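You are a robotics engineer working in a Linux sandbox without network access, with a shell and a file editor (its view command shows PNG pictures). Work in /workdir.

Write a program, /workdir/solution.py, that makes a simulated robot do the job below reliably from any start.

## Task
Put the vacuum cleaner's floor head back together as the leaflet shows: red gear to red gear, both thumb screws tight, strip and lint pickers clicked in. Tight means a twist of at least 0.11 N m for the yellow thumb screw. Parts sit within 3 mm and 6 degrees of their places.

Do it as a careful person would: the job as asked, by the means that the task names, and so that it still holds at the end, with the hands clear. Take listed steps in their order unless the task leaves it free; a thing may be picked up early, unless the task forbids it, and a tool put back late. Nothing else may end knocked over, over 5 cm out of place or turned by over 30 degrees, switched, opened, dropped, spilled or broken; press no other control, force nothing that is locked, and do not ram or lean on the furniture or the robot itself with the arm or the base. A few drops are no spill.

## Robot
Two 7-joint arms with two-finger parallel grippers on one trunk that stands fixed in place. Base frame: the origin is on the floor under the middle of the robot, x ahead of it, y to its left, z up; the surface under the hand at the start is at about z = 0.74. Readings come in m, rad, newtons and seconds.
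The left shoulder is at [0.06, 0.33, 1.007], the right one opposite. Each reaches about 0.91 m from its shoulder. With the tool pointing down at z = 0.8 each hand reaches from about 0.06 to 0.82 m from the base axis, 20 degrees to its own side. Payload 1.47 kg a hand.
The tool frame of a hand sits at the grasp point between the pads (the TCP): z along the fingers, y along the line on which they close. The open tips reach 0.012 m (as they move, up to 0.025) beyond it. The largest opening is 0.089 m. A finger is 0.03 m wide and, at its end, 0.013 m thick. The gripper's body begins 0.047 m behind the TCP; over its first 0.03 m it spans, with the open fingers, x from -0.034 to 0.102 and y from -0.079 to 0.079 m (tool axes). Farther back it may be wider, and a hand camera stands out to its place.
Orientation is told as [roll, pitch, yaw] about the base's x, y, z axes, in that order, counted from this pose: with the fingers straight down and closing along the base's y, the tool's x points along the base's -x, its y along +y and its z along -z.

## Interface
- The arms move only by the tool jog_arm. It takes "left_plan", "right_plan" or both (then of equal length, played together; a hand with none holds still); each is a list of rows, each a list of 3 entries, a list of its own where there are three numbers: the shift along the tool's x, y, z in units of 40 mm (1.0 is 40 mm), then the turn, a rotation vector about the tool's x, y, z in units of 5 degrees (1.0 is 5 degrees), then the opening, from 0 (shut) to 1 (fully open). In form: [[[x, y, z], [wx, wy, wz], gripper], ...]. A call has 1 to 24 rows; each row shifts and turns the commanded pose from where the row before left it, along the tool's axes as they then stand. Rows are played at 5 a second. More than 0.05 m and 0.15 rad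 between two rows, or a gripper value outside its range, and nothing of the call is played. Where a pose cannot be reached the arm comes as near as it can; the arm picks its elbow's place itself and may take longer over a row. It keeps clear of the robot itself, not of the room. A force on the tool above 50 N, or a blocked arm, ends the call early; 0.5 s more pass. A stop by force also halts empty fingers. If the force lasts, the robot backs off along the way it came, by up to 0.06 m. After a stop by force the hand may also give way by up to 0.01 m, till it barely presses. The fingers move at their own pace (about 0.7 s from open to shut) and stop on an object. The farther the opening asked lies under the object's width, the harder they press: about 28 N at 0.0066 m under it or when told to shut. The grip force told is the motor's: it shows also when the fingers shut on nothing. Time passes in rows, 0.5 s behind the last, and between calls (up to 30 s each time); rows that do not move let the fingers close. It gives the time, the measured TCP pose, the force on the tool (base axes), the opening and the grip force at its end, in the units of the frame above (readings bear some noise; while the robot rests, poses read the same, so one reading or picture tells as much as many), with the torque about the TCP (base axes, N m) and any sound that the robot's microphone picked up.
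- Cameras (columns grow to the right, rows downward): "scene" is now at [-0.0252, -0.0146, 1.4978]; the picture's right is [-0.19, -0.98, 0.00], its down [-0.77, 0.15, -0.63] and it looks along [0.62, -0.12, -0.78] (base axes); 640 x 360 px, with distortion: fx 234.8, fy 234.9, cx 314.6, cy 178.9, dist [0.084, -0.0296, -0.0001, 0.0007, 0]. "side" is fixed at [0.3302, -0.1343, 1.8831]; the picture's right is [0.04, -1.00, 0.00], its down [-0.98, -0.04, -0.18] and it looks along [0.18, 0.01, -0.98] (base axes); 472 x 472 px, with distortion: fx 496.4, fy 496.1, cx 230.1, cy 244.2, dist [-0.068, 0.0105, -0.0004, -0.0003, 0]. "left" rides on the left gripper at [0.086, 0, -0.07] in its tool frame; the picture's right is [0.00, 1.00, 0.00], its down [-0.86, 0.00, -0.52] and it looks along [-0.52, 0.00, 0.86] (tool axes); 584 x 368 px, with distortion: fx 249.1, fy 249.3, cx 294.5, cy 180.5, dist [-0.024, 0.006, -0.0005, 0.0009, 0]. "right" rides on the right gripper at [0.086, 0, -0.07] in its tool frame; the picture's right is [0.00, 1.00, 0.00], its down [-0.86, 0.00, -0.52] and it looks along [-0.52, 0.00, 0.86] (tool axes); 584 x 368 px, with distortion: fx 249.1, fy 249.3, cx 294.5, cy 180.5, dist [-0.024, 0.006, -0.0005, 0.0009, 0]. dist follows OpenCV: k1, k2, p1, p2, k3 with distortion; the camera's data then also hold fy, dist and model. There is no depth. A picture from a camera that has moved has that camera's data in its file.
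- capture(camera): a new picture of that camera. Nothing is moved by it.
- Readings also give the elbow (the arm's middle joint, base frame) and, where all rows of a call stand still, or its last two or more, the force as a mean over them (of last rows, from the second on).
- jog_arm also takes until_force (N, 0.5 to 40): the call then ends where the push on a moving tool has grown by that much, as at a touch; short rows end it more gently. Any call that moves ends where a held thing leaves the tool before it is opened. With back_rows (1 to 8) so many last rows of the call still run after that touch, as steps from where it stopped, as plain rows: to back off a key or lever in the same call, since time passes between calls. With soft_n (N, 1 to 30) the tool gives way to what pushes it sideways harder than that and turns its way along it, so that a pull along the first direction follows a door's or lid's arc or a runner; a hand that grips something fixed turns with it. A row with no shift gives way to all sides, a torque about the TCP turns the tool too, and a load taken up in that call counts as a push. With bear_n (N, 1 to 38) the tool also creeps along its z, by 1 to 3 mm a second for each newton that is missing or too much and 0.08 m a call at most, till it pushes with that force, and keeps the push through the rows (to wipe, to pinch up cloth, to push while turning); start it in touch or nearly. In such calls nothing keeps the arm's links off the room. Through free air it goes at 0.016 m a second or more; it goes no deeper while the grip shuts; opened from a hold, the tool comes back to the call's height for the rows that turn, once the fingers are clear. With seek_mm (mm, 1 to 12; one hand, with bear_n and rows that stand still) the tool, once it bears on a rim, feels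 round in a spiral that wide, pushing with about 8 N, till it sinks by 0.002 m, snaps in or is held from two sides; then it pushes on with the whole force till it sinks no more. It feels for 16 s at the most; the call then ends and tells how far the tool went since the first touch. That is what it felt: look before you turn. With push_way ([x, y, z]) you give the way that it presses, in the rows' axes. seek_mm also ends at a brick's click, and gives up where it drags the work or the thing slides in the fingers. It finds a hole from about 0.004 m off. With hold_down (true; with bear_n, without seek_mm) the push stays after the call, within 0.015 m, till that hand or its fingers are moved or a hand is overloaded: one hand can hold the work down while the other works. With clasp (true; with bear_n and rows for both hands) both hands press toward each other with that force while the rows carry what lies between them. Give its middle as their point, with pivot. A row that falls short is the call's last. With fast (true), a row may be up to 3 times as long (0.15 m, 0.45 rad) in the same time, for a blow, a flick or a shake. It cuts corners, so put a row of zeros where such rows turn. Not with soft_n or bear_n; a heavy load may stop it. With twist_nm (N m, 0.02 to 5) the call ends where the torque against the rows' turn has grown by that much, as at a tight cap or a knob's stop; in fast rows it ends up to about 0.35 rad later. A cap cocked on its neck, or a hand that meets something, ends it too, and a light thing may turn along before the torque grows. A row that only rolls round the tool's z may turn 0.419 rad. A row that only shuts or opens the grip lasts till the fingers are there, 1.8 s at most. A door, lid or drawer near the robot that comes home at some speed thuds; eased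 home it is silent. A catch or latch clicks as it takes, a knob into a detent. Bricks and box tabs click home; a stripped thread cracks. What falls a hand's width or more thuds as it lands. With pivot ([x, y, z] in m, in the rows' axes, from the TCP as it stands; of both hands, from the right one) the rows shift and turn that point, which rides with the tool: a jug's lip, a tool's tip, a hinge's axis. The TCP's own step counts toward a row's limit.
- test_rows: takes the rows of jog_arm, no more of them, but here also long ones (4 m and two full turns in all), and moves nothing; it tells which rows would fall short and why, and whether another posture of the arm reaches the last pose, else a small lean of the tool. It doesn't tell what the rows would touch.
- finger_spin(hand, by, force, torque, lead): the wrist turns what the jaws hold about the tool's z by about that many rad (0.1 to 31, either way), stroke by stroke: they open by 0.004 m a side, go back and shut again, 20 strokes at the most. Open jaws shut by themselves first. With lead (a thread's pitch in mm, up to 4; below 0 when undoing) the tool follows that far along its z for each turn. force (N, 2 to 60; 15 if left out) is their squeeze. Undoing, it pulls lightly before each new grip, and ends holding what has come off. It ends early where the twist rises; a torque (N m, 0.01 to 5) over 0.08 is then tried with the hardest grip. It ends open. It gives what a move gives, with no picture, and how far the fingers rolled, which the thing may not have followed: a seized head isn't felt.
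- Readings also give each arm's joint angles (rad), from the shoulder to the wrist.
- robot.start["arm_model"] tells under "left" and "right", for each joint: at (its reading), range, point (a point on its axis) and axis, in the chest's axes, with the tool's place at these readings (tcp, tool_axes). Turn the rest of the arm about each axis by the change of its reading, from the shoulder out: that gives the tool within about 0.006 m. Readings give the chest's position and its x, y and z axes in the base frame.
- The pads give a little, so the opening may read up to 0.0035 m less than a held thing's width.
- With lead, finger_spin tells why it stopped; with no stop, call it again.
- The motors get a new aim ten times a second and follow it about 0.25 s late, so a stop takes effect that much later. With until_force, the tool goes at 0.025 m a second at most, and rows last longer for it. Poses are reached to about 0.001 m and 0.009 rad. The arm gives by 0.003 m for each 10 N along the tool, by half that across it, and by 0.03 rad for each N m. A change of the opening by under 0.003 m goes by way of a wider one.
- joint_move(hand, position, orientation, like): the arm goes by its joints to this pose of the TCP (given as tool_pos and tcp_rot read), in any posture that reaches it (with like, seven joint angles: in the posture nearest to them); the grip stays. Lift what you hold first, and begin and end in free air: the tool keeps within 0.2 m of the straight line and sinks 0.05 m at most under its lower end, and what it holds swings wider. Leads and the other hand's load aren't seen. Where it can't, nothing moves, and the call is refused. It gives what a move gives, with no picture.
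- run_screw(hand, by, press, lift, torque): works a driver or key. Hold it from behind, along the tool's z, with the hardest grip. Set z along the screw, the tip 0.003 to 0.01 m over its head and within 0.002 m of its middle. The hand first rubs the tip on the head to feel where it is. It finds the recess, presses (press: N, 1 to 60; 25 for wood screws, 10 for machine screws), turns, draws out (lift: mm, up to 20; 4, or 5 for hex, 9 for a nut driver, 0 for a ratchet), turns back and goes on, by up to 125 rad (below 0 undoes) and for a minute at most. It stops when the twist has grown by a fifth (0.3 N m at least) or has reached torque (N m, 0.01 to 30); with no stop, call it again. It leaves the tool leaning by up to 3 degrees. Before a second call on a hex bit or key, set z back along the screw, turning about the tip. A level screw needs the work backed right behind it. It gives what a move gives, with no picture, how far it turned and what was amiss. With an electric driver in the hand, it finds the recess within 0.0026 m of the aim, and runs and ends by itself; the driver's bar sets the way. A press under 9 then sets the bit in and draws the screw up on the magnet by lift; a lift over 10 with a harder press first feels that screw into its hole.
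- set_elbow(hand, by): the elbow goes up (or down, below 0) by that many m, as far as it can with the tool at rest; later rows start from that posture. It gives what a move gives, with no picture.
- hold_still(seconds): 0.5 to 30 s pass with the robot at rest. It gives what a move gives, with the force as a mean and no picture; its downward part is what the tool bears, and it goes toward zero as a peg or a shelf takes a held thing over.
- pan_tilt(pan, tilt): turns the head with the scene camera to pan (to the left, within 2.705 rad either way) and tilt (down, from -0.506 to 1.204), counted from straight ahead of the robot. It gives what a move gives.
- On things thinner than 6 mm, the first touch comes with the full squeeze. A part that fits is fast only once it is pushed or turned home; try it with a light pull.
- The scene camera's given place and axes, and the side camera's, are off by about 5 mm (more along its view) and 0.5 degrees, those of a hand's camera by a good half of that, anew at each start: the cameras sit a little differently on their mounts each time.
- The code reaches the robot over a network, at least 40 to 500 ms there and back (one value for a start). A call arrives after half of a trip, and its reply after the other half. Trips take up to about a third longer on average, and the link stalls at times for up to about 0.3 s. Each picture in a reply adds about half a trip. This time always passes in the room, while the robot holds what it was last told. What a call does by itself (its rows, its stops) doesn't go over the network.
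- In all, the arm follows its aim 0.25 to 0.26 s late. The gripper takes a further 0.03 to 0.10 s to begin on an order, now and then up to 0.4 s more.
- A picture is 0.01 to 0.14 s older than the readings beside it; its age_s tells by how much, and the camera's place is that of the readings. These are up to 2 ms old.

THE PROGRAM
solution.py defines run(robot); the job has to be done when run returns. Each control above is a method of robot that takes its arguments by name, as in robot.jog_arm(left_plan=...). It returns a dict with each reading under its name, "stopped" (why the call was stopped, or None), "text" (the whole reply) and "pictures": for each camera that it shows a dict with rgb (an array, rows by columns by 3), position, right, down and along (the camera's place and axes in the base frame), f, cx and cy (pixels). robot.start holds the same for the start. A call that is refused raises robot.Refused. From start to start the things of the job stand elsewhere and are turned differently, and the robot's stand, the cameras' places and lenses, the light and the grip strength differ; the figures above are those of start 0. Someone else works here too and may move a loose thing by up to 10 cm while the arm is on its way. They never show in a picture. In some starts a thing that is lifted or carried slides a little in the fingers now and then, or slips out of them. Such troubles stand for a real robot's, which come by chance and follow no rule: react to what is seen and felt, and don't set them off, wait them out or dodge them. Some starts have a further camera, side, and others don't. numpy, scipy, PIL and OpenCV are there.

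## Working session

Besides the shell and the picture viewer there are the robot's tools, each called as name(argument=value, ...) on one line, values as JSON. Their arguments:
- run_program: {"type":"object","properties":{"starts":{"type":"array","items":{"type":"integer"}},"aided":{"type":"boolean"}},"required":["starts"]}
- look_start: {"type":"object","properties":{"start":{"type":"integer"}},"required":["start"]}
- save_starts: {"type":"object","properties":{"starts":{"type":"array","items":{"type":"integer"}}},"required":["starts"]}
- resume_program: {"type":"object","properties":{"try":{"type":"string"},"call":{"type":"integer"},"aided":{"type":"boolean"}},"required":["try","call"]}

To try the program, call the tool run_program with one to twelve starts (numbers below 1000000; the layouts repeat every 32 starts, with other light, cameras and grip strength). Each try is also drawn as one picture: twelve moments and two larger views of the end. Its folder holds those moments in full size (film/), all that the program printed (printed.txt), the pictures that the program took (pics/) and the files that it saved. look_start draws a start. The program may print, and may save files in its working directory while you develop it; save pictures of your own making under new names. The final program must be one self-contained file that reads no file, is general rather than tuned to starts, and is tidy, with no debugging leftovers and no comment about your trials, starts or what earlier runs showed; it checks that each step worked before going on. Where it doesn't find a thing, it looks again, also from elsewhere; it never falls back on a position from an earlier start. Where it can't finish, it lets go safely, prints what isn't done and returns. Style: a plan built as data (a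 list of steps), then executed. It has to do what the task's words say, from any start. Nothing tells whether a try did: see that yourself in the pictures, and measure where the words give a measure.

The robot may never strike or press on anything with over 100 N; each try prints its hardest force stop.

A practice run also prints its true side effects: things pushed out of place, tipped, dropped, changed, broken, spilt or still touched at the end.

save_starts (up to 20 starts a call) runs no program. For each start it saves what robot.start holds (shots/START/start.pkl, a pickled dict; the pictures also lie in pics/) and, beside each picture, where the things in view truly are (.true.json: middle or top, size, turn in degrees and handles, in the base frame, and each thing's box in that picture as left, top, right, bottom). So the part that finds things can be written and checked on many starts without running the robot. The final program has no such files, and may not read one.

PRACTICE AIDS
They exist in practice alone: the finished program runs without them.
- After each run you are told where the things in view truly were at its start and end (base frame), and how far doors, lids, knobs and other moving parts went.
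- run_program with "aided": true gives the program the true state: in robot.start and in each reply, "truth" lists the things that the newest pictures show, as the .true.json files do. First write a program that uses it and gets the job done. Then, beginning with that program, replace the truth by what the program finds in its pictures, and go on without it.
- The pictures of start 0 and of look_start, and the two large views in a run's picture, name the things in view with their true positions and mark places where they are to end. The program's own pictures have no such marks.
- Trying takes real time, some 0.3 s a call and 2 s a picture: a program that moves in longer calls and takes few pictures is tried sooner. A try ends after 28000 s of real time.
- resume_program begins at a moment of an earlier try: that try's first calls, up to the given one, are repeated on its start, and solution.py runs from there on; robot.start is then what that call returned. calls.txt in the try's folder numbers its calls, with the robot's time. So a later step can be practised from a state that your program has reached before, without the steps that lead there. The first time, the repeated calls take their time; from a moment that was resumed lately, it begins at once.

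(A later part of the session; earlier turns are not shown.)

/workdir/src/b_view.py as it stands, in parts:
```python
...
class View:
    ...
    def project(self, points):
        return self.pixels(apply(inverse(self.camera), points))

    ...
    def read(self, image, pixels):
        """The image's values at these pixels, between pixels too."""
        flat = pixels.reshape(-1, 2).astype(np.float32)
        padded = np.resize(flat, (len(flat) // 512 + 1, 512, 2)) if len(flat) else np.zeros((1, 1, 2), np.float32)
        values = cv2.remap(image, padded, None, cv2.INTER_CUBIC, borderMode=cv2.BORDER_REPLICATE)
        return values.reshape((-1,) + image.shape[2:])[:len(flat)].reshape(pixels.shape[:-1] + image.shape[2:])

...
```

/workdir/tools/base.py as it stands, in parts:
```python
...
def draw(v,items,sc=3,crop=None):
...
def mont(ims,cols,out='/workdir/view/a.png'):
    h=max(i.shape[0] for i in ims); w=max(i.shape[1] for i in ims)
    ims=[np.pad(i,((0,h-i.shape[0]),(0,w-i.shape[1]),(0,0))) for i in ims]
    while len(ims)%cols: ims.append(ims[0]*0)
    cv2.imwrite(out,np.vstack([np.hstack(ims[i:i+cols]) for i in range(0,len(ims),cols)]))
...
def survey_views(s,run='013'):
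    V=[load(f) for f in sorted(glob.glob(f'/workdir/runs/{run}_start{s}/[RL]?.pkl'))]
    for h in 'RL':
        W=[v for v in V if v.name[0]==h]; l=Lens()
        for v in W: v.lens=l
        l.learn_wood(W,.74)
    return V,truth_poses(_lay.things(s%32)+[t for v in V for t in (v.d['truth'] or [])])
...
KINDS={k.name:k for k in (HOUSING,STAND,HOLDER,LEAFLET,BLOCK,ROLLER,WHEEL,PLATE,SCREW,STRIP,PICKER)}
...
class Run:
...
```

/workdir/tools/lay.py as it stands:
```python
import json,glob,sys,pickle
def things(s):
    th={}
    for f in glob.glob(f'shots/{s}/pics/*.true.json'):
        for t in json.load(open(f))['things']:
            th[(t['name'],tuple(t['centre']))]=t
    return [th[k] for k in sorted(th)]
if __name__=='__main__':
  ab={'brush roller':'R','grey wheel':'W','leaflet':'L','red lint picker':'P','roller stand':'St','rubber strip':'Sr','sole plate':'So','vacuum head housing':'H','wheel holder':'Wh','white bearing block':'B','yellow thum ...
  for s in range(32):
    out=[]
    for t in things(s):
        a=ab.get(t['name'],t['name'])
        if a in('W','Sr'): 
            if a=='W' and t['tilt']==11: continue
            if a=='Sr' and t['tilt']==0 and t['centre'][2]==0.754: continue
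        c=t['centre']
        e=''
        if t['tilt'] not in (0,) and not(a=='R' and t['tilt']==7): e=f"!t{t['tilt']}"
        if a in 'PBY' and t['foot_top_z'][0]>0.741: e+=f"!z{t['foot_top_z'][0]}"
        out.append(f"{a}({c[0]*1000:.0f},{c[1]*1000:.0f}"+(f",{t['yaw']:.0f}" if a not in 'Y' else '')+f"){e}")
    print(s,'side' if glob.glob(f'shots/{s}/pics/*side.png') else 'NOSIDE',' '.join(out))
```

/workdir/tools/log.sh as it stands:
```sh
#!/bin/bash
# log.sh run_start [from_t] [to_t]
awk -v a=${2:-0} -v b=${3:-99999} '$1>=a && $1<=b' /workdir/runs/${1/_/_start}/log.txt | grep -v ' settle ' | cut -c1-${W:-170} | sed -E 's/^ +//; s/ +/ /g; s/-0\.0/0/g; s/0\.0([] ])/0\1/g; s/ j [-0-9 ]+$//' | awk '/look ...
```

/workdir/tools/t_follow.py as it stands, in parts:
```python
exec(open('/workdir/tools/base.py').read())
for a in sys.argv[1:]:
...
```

```bash
cd /workdir; for s in 14 17 21; do echo == $s; grep -E 'LETGO|CLOSE|DROPPED|PRINT|thud' runs/019_start$s/log.txt | sed -E "s/'name': '[a-z ]+', //; s/'size': \[[^]]*\], //; s/, 'box.*//; s/^ +//" | cut -c1-190; done; tools/log.sh 019_15 | grep -E 'wheel' | head -30
```

```text
== 14
163.7 LETGO wheel holder [617.0 166.0 818.9][0.1 -0.1 114.0]
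192.1 CLOSE ('wheel', 'holder', [15, 16, 17], [1.0943, 0.4325, 0.7584], {'centre': [1.09, 0.436, 0.753], 'yaw': -30.0, 'tilt': 92, 'foot_top_z': [0.732, 0.774]})
210.7 LETGO wheel table [668.2 230.6 785.4][0.1 0.1 113.7]
240.1 CLOSE ('wheel', 'table', [21, 22, 23], [0.6445, 0.1995, 0.7658], {'centre': [0.637, 0.208, 0.76], 'yaw': -67.0, 'tilt': 25, 'foot_top_z': [0.733, 0.787]})
273.4 LETGO bearing block housing [607.3 -235.4 785.2][-0.1 0.3 -9.6]
296.9 CLOSE ('bearing block', 'housing', [27, 28, 29], [0.5835, -0.2075, 0.7599], {'centre': [0.581, -0.201, 0.759], 'yaw': 171.0, 'tilt': 0, 'foot_top_z': [0.744, 0.773]})
321.2 LETGO bearing block table [478.3 361.3 765.1][-0.1 -0.2 107.0]
344.7 CLOSE ('bearing block', 'table', [33, 34, 35], [0.5059, 0.3263, 0.7587], {'centre': [0.497, 0.324, 0.755], 'yaw': -76.0, 'tilt': 0, 'foot_top_z': [0.74, 0.769]})
359.3 LETGO thumb screw table [484.0 334.3 764.3][0.2 0.0 -80.0]
388.7 CLOSE ('thumb screw', 'table', [39, 40, 41], [0.5656, 0.3281, 0.7566], {'centre': [0.564, 0.335, 0.749], 'yaw': -91.0, 'tilt': 58, 'foot_top_z': [0.731, 0.767]})
409.1 LETGO thumb screw holder [573.9 156.5 781.7][-0.1 -0.1 -59.9]
442.6 CLOSE ('thumb screw', 'holder', [45, 46, 47], [0.6975, 0.1713, 0.7513], {'centre': [0.707, 0.175, 0.752], 'yaw': 68.0, 'tilt': 180, 'foot_top_z': [0.74, 0.765]})
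462.9 LETGO lint picker housing [554.9 -105.8 784.4][0.1 -0.1 -122.3]
495.2 CLOSE ('lint picker', 'housing', [51, 52, 53], [0.5585, -0.0847, 0.7572], {'centre': [0.557, -0.089, 0.75], 'yaw': 85.0, 'tilt': 90, 'foot_top_z': [0.744, 0.756]})
522.6 LETGO lint picker table [482.6 245.9 765.2][-0.0 -0.3 168.2]
554.8 CLOSE ('lint picker', 'table', [57, 58, 59], [0.4631, 0.2037, 0.7437], {'centre': [0.472, 0.203, 0.747], 'yaw': 168.0, 'tilt': 0, 'foot_top_z': [0.74, 0.754]})
585.9 LETGO rubber strip housing [530.0 -157.7 784.7][-0.5 -0.1 90.1]
616.1 CLOSE ('rubber strip', 'housing', [63, 64, 65], [0.5701, -0.1366, 0.7698], {'centre': [0.562, -0.141, 0.763], 'yaw': -93.0, 'tilt': 90, 'foot_top_z': [0.754, 0.773]})
637.4 LETGO brush roller housing [454.1 -69.6 799.9][7.7 -8.3 -89.6]
665.2 CLOSE ('brush roller', 'housing', [69, 70, 71], [0.5047, -0.0772, 0.7769], {'centre': [0.506, -0.075, 0.774], 'yaw': -91.0, 'tilt': 14, 'foot_top_z': [0.738, 0.811]})
688.0 LETGO sole plate housing [587.7 -83.1 785.8][-0.0 0.0 75.2]
719.9 CLOSE ('sole plate', 'housing', [75, 76, 77], [0.5863, -0.1277, 0.7709], {'centre': [0.585, -0.132, 0.78], 'yaw': 75.0, 'tilt': 2, 'foot_top_z': [0.766, 0.793]})
== 17
162.9 LETGO wheel table [538.4 25.4 804.9][0.2 -0.5 94.9]
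193.4 CLOSE ('wheel', 'table', [15, 16, 17], [0.5654, 0.0632, 0.7619], {'centre': [0.573, 0.06, 0.76], 'yaw': -79.0, 'tilt': 12, 'foot_top_z': [0.736, 0.784]})
211.9 LETGO wheel table [533.2 269.5 794.4][-0.0 -0.0 93.2]
238.5 CLOSE ('wheel', 'table', [21, 22, 23], [0.5671, 0.3016, 0.7558], {'centre': [0.568, 0.297, 0.753], 'yaw': 20.0, 'tilt': 87, 'foot_top_z': [0.732, 0.775]})
259.1 LETGO bearing block housing [428.5 -48.8 784.5][-0.1 0.1 -101.6]
290.9 CLOSE ('bearing block', 'housing', [27, 28, 29], [0.4333, -0.0029, 0.7578], {'centre': [0.431, -0.005, 0.757], 'yaw': 79.0, 'tilt': 62, 'foot_top_z': [0.744, 0.77]})
319.0 LETGO bearing block housing [474.4 -91.6 785.2][-0.1 -0.1 -99.2]
352.3 CLOSE ('bearing block', 'housing', [33, 34, 35], [0.4877, -0.028, 0.761], {'centre': [0.484, -0.048, 0.759], 'yaw': -87.0, 'tilt': 0, 'foot_top_z': [0.744, 0.773]})
381.0 LETGO thumb screw housing [383.5 -120.2 785.0][0.4 0.1 -120.1]
418.9 CLOSE ('thumb screw', 'housing', [39, 40, 41], [0.4095, -0.0968, 0.7495], {'centre': [0.414, -0.089, 0.756], 'yaw': -24.0, 'tilt': 0, 'foot_top_z': [0.744, 0.769]})
447.9 LETGO thumb screw holder [670.9 227.9 784.2][-0.4 0.2 60.0]
474.1 CLOSE ('thumb screw', 'holder', [45, 46, 47], [0.6994, 0.3223, 0.7558], {'centre': [0.699, 0.311, 0.751], 'yaw': -142.0, 'tilt': 90, 'foot_top_z': [0.739, 0.763]})
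498.3 LETGO lint picker housing [462.9 -164.3 785.2][0.4 0.2 174.3]
534.2 CLOSE ('lint picker', 'housing', [51, 52, 53], [0.5137, -0.1006, 0.7369], {'centre': [0.509, -0.11, 0.75], 'yaw': 174.0, 'tilt': 90, 'foot_top_z': [0.744, 0.756]})
553.9 LETGO lint picker table [526.0 150.1 765.2][0.0 0.2 163.8]
592.3 CLOSE ('lint picker', 'table', [57, 58, 59], [0.4888, 0.1286, 0.7444], {'centre': [0.489, 0.13, 0.747], 'yaw': 165.0, 'tilt': 0, 'foot_top_z': [0.74, 0.754]})
625.4 LETGO rubber strip table [560.0 -76.5 785.7][-0.2 -0.0 -88.6]
652.1 CLOSE ('rubber strip', 'table', [63, 64, 65], [0.6015, -0.0685, 0.7535], {'centre': [0.604, -0.073, 0.749], 'yaw': -88.0, 'tilt': 0, 'foot_top_z': [0.74, 0.758]})
676.9 LETGO brush roller holder [572.7 250.9 798.0][7.7 -7.8 -88.6]
715.4 CLOSE ('brush roller', 'holder', [69, 70, 71], [0.5738, 0.2296, 0.7744], {'centre': [0.586, 0.223, 0.774], 'yaw': -79.0, 'tilt': 14, 'foot_top_z': [0.734, 0.814]})
751.0 LETGO sole plate housing [475.9 -80.1 786.0][-0.2 -0.1 -25.5]
778.1 CLOSE ('sole plate', 'housing', [75, 76, 77], [0.4988, -0.1334, 0.7769], {'centre': [0.497, -0.129, 0.779], 'yaw': -26.0, 'tilt': 2, 'foot_top_z': [0.765, 0.793]})
== 21
143.2 LETGO wheel table [638.2 -24.3 806.1][-8.4 -7.9 86.3]
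170.0 CLOSE ('wheel', 'table', [15, 16, 17], [0.6569, 0.0309, 0.7485], {'centre': [0.666, 0.014, 0.753], 'yaw': -86.0, 'tilt': 67, 'foot_top_z': [0.731, 0.775]})
188.6 LETGO wheel table [596.0 152.7 793.2][-0.0 -0.2 84.0]
216.6 CLOSE ('wheel', 'table', [21, 22, 23], [0.6563, -0.0013, 0.7642], {'centre': [0.667, -0.001, 0.753], 'yaw': -86.0, 'tilt': 67, 'foot_top_z': [0.731, 0.775]})
233.5 LETGO bearing block housing [576.0 -90.3 785.7][0.1 -0.1 -121.6]
264.2 CLOSE ('bearing block', 'housing', [27, 28, 29], [0.5588, -0.0616, 0.759], {'centre': [0.555, -0.063, 0.756], 'yaw': 129.0, 'tilt': 90, 'foot_top_z': [0.744, 0.768]})
283.3 LETGO bearing block holder [708.7 150.0 783.1][0.1 -0.1 -127.3]
312.1 CLOSE ('bearing block', 'holder', [33, 34, 35], [0.6679, 0.1009, 0.7617], {'centre': [0.663, 0.095, 0.759], 'yaw': -111.0, 'tilt': 48, 'foot_top_z': [0.744, 0.775]})
338.5 LETGO thumb screw housing [525.2 -139.9 785.8][0.3 0.2 -39.8]
377.5 CLOSE ('thumb screw', 'housing', [39, 40, 41], [0.5414, -0.1115, 0.749], {'centre': [0.538, -0.11, 0.755], 'yaw': -8.0, 'tilt': 90, 'foot_top_z': [0.742, 0.768]})
410.1 LETGO thumb screw housing [579.6 -69.2 786.5][0.0 -0.0 80.1]
435.9 CLOSE ('thumb screw', 'housing', [45, 46, 47], [0.5944, -0.0332, 0.7757], {'centre': [0.586, -0.03, 0.769], 'yaw': -139.0, 'tilt': 22, 'foot_top_z': [0.752, 0.787]})
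456.0 LETGO lint picker table [540.1 286.0 763.7][0.3 -0.1 -85.9]
485.1 CLOSE ('lint picker', 'table', [51, 52, 53], [0.5709, 0.2592, 0.7532], {'centre': [0.577, 0.262, 0.747], 'yaw': -84.0, 'tilt': 0, 'foot_top_z': [0.74, 0.754]})
502.6 LETGO lint picker housing [477.3 -141.1 784.6][0.4 0.5 -99.5]
538.3 CLOSE ('lint picker', 'housing', [57, 58, 59], [0.4697, -0.0798, 0.7559], {'centre': [0.474, -0.086, 0.751], 'yaw': -100.0, 'tilt': 0, 'foot_top_z': [0.744, 0.758]})
560.2 LETGO rubber strip housing [451.9 -269.8 784.9][0.0 0.0 87.8]
589.2 CLOSE ('rubber strip', 'housing', [63, 64, 65], [0.4688, -0.2476, 0.7679], {'centre': [0.478, -0.249, 0.769], 'yaw': -94.0, 'tilt': 91, 'foot_top_z': [0.744, 0.793]})
113.4 spot wheel holder [575.0 76.2 740][0 0 -87.2] 0.42
113.4 spot wheel [520.8 -652.1 760][0 0 19.0] 0.34
113.4 spot wheel [970 -659.1 760][0 0 -18.6] 0.34
#12l 151.6 spot wheel holder [574.6 76.7 740][0 0 -86.9] 0.61
#13r 162.5 spot wheel [596.6 113.0 768.0][0 0 -86.9] 0.00
162.5 spot wheel [600.4 43.1 768.0][0 0 -86.9] 0.00
162.5 spot wheel [532.0 -658.0 760][0 0 38.2] 0.32
162.5 spot wheel [565.3 -531.9 764.7][0 0 34.1] 0.32
#14r 175.9 spot wheel [596.6 113.0 768.0][0 0 -86.9] 0.00
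175.9 spot wheel [600.4 43.1 768.0][0 0 -86.9] 0.00
175.9 spot wheel [508.4 -619.8 760][0 0 40.2] 0.29
175.9 spot wheel [568.4 -530.1 764.7][0 0 36.3] 0.27
#15r 189.7 spot wheel [596.6 113.0 768.0][0 0 -86.9] 0.00
189.7 spot wheel [600.4 43.1 768.0][0 0 -86.9] 0.00
189.7 spot wheel [517.7 -653.3 760][0 0 44.3] 0.27
189.7 spot wheel [523.4 -562.1 760][0 0 165.9] 0.21
#16r 199.9 spot wheel [596.6 113.0 768.0][0 0 -86.9] 0.00
199.9 spot wheel [600.4 43.1 768.0][0 0 -86.9] 0.00
199.9 spot wheel [584.4 -547.8 764.7][0 0 134.0] 0.31
199.9 spot wheel [637.0 -581.5 764.7][0 0 35.5] 0.31
#17r 218.4 spot wheel [596.6 113.0 768.0][0 0 -86.9] 0.00
218.4 spot wheel [600.4 43.1 768.0][0 0 -86.9] 0.00
218.4 spot wheel [514.0 -619.6 760][0 0 16.4] 0.27
218.4 spot wheel [542.0 -664.5 760][0 0 39.4] 0.26
#18r 228.4 spot wheel [596.6 113.0 768.0][0 0 -86.9] 0.00
228.4 spot wheel [600.4 43.1 768.0][0 0 -86.9] 0.00
228.4 spot wheel [557.2 -663.7 760][0 0 127.2] 0.23
228.4 spot wheel [516.9 -619.4 764.7][0 0 42.3] 0.22
#19r 240.8 spot wheel [596.6 113.0 768.0][0 0 -86.9] 0.00
240.8 spot wheel [600.4 43.1 768.0][0 0 -86.9] 0.00
```

```bash
cd /workdir; export OMP_NUM_THREADS=1 OPENBLAS_NUM_THREADS=1; cat > tools/drops.py <<'EOF'
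exec(open('/workdir/tools/base.py').read())
def cases(pattern='019_start*'):
    out=[]
    for d in sorted(glob.glob('/workdir/runs/'+pattern)):
        R=None
        for l in open(d+'/log.txt'):
            if ' CLOSE ' in l:
                R=R or Run(os.path.basename(d)); name,wh,ids,aimed,tr=eval(l.split(' CLOSE ')[1])
                out.append((R,KINDS[name],wh,ids,np.array(aimed),tr))
    return out
def crop_at(v,c,half,sc,items=(),label=''):
    im=draw(v,list(items),sc); p=((v.project(np.array(c))+.5)*sc).astype(int); h=int(half*sc)
    im=np.pad(im,((h+600,h+600),(h+600,h+600),(0,0))); p=np.clip(p,-500,2500)+600; im=im[p[1]:p[1]+2*h,p[0]:p[0]+2*h].copy()
    cv2.putText(im,label,(2,12),0,0.42,(0,255,255),1); return im
EOF
cat > /tmp/a.py <<'EOF'
exec(open('/workdir/tools/drops.py').read())
ims=[]
for n,(R,k,wh,ids,aimed,tr) in enumerate(cases()):
    if k.name in sys.argv[1:]:
        for i in ids: ims.append(crop_at(R[i],tr['centre'],50,3,label=f"{n} {R[i].name} t{tr['tilt']}"))
mont(ims,6)
EOF
python3 /tmp/a.py wheel "bearing block"
```

```text
(no output)
```

View /workdir/view/a.png

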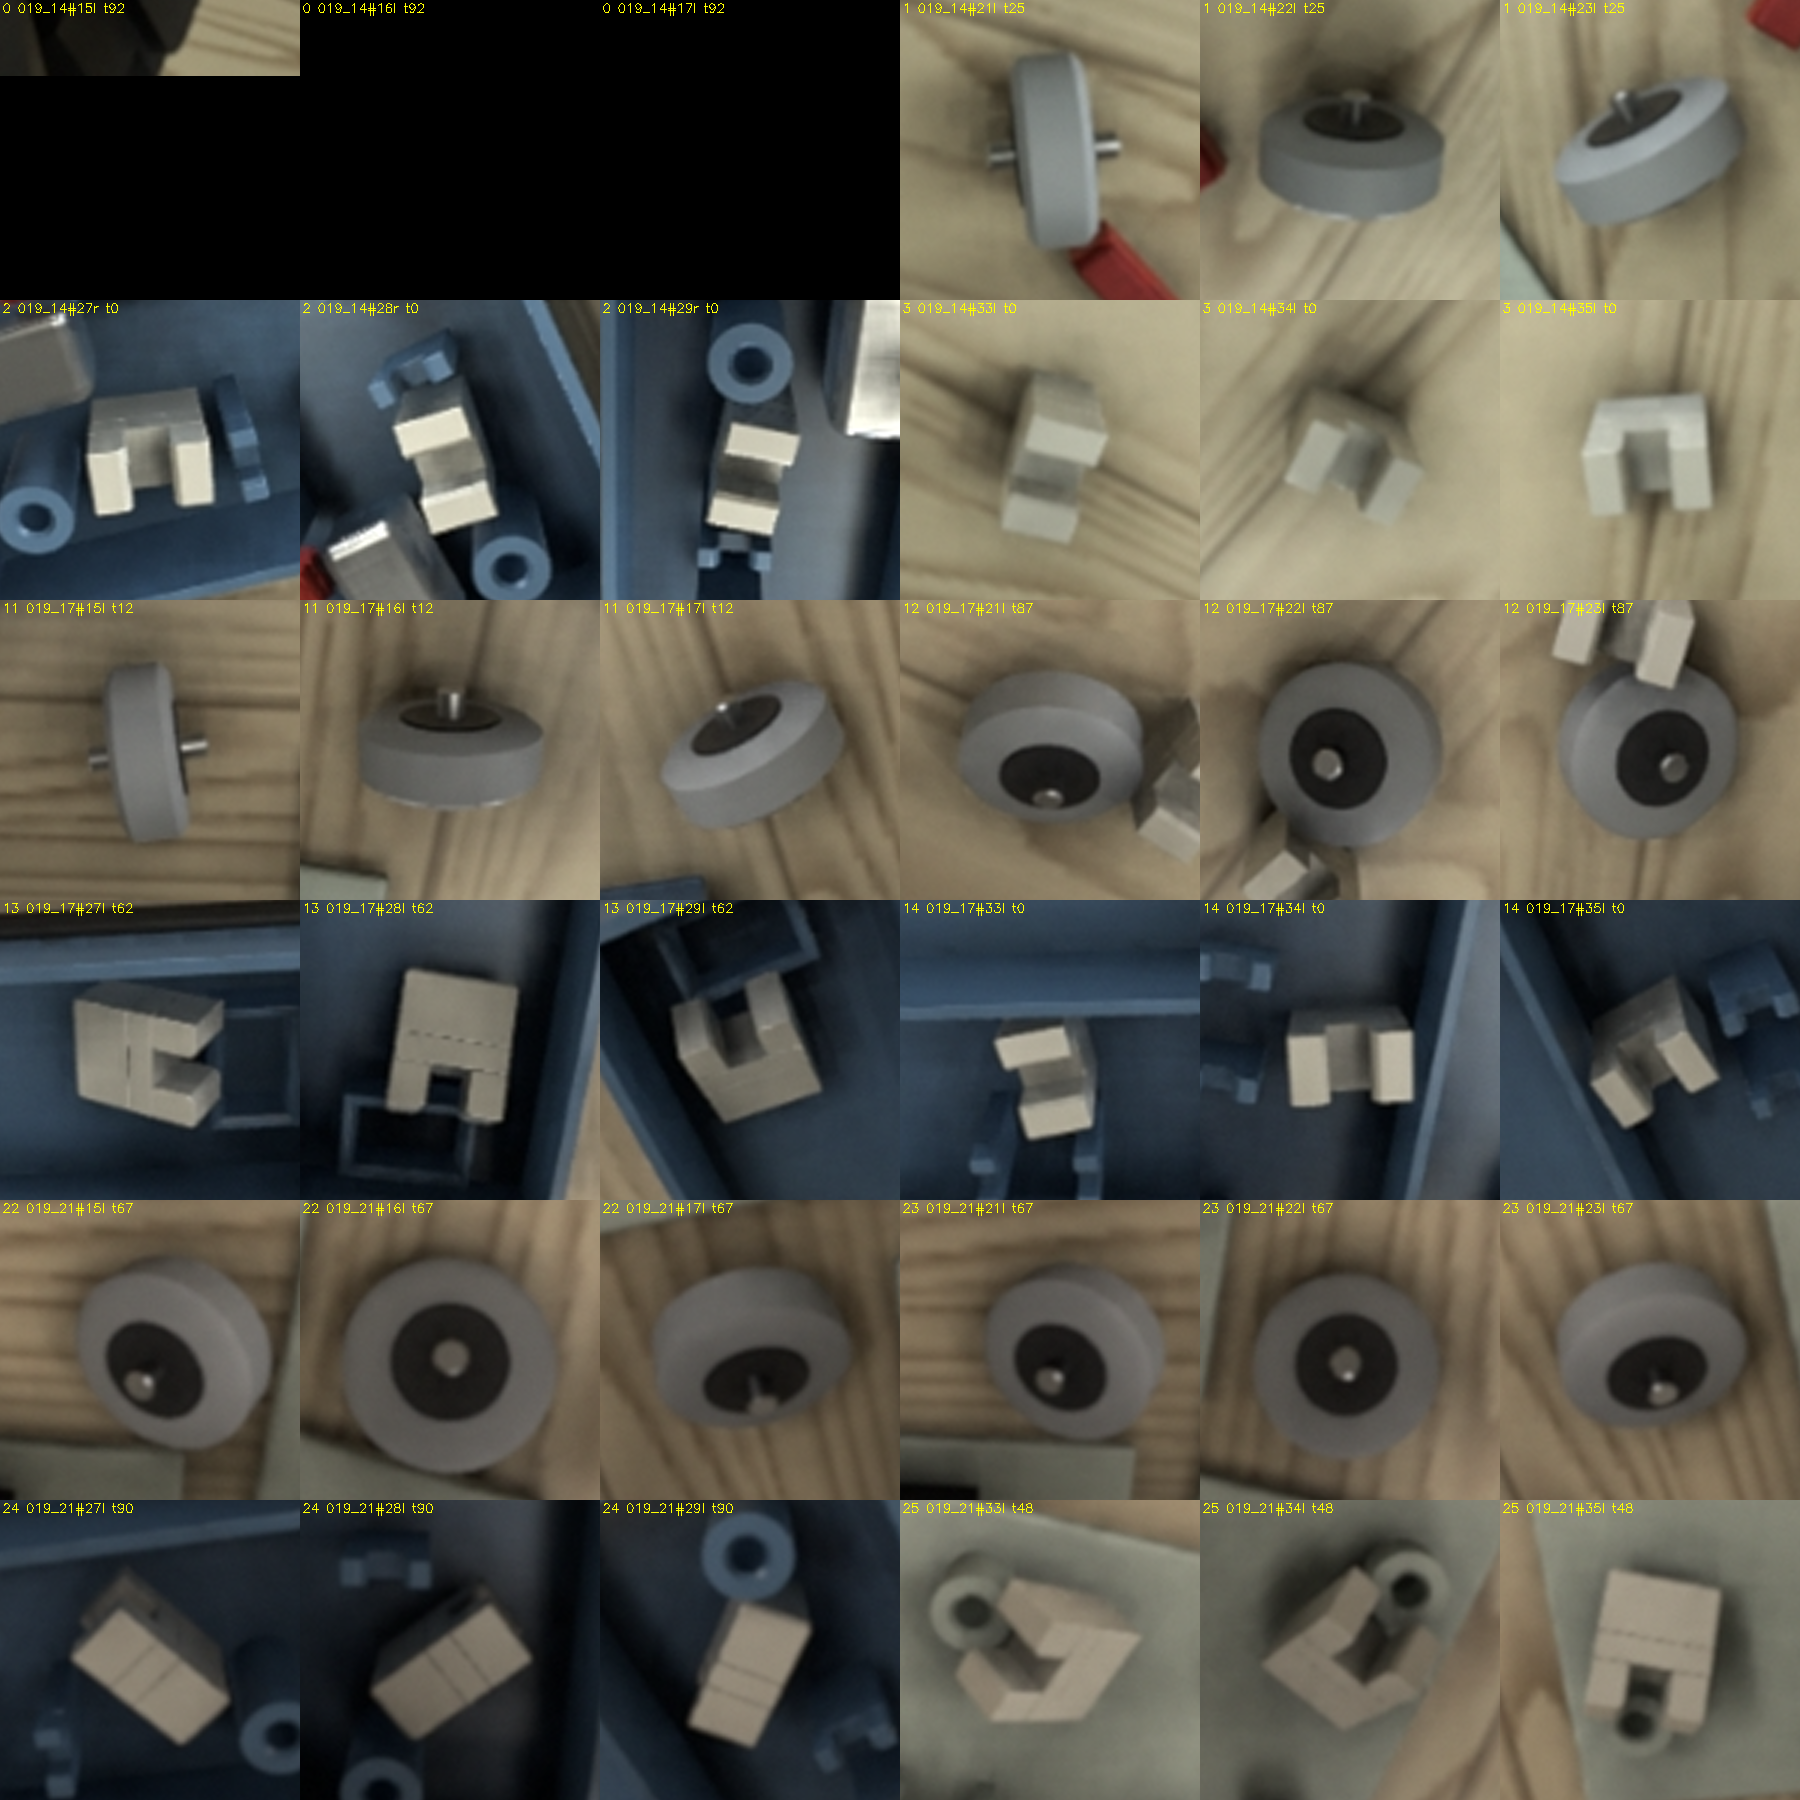

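```bash
cd /workdir; export OMP_NUM_THREADS=1 OPENBLAS_NUM_THREADS=1; python3 /tmp/a.py "thumb screw" "lint picker"
```

```text
(no output)
```

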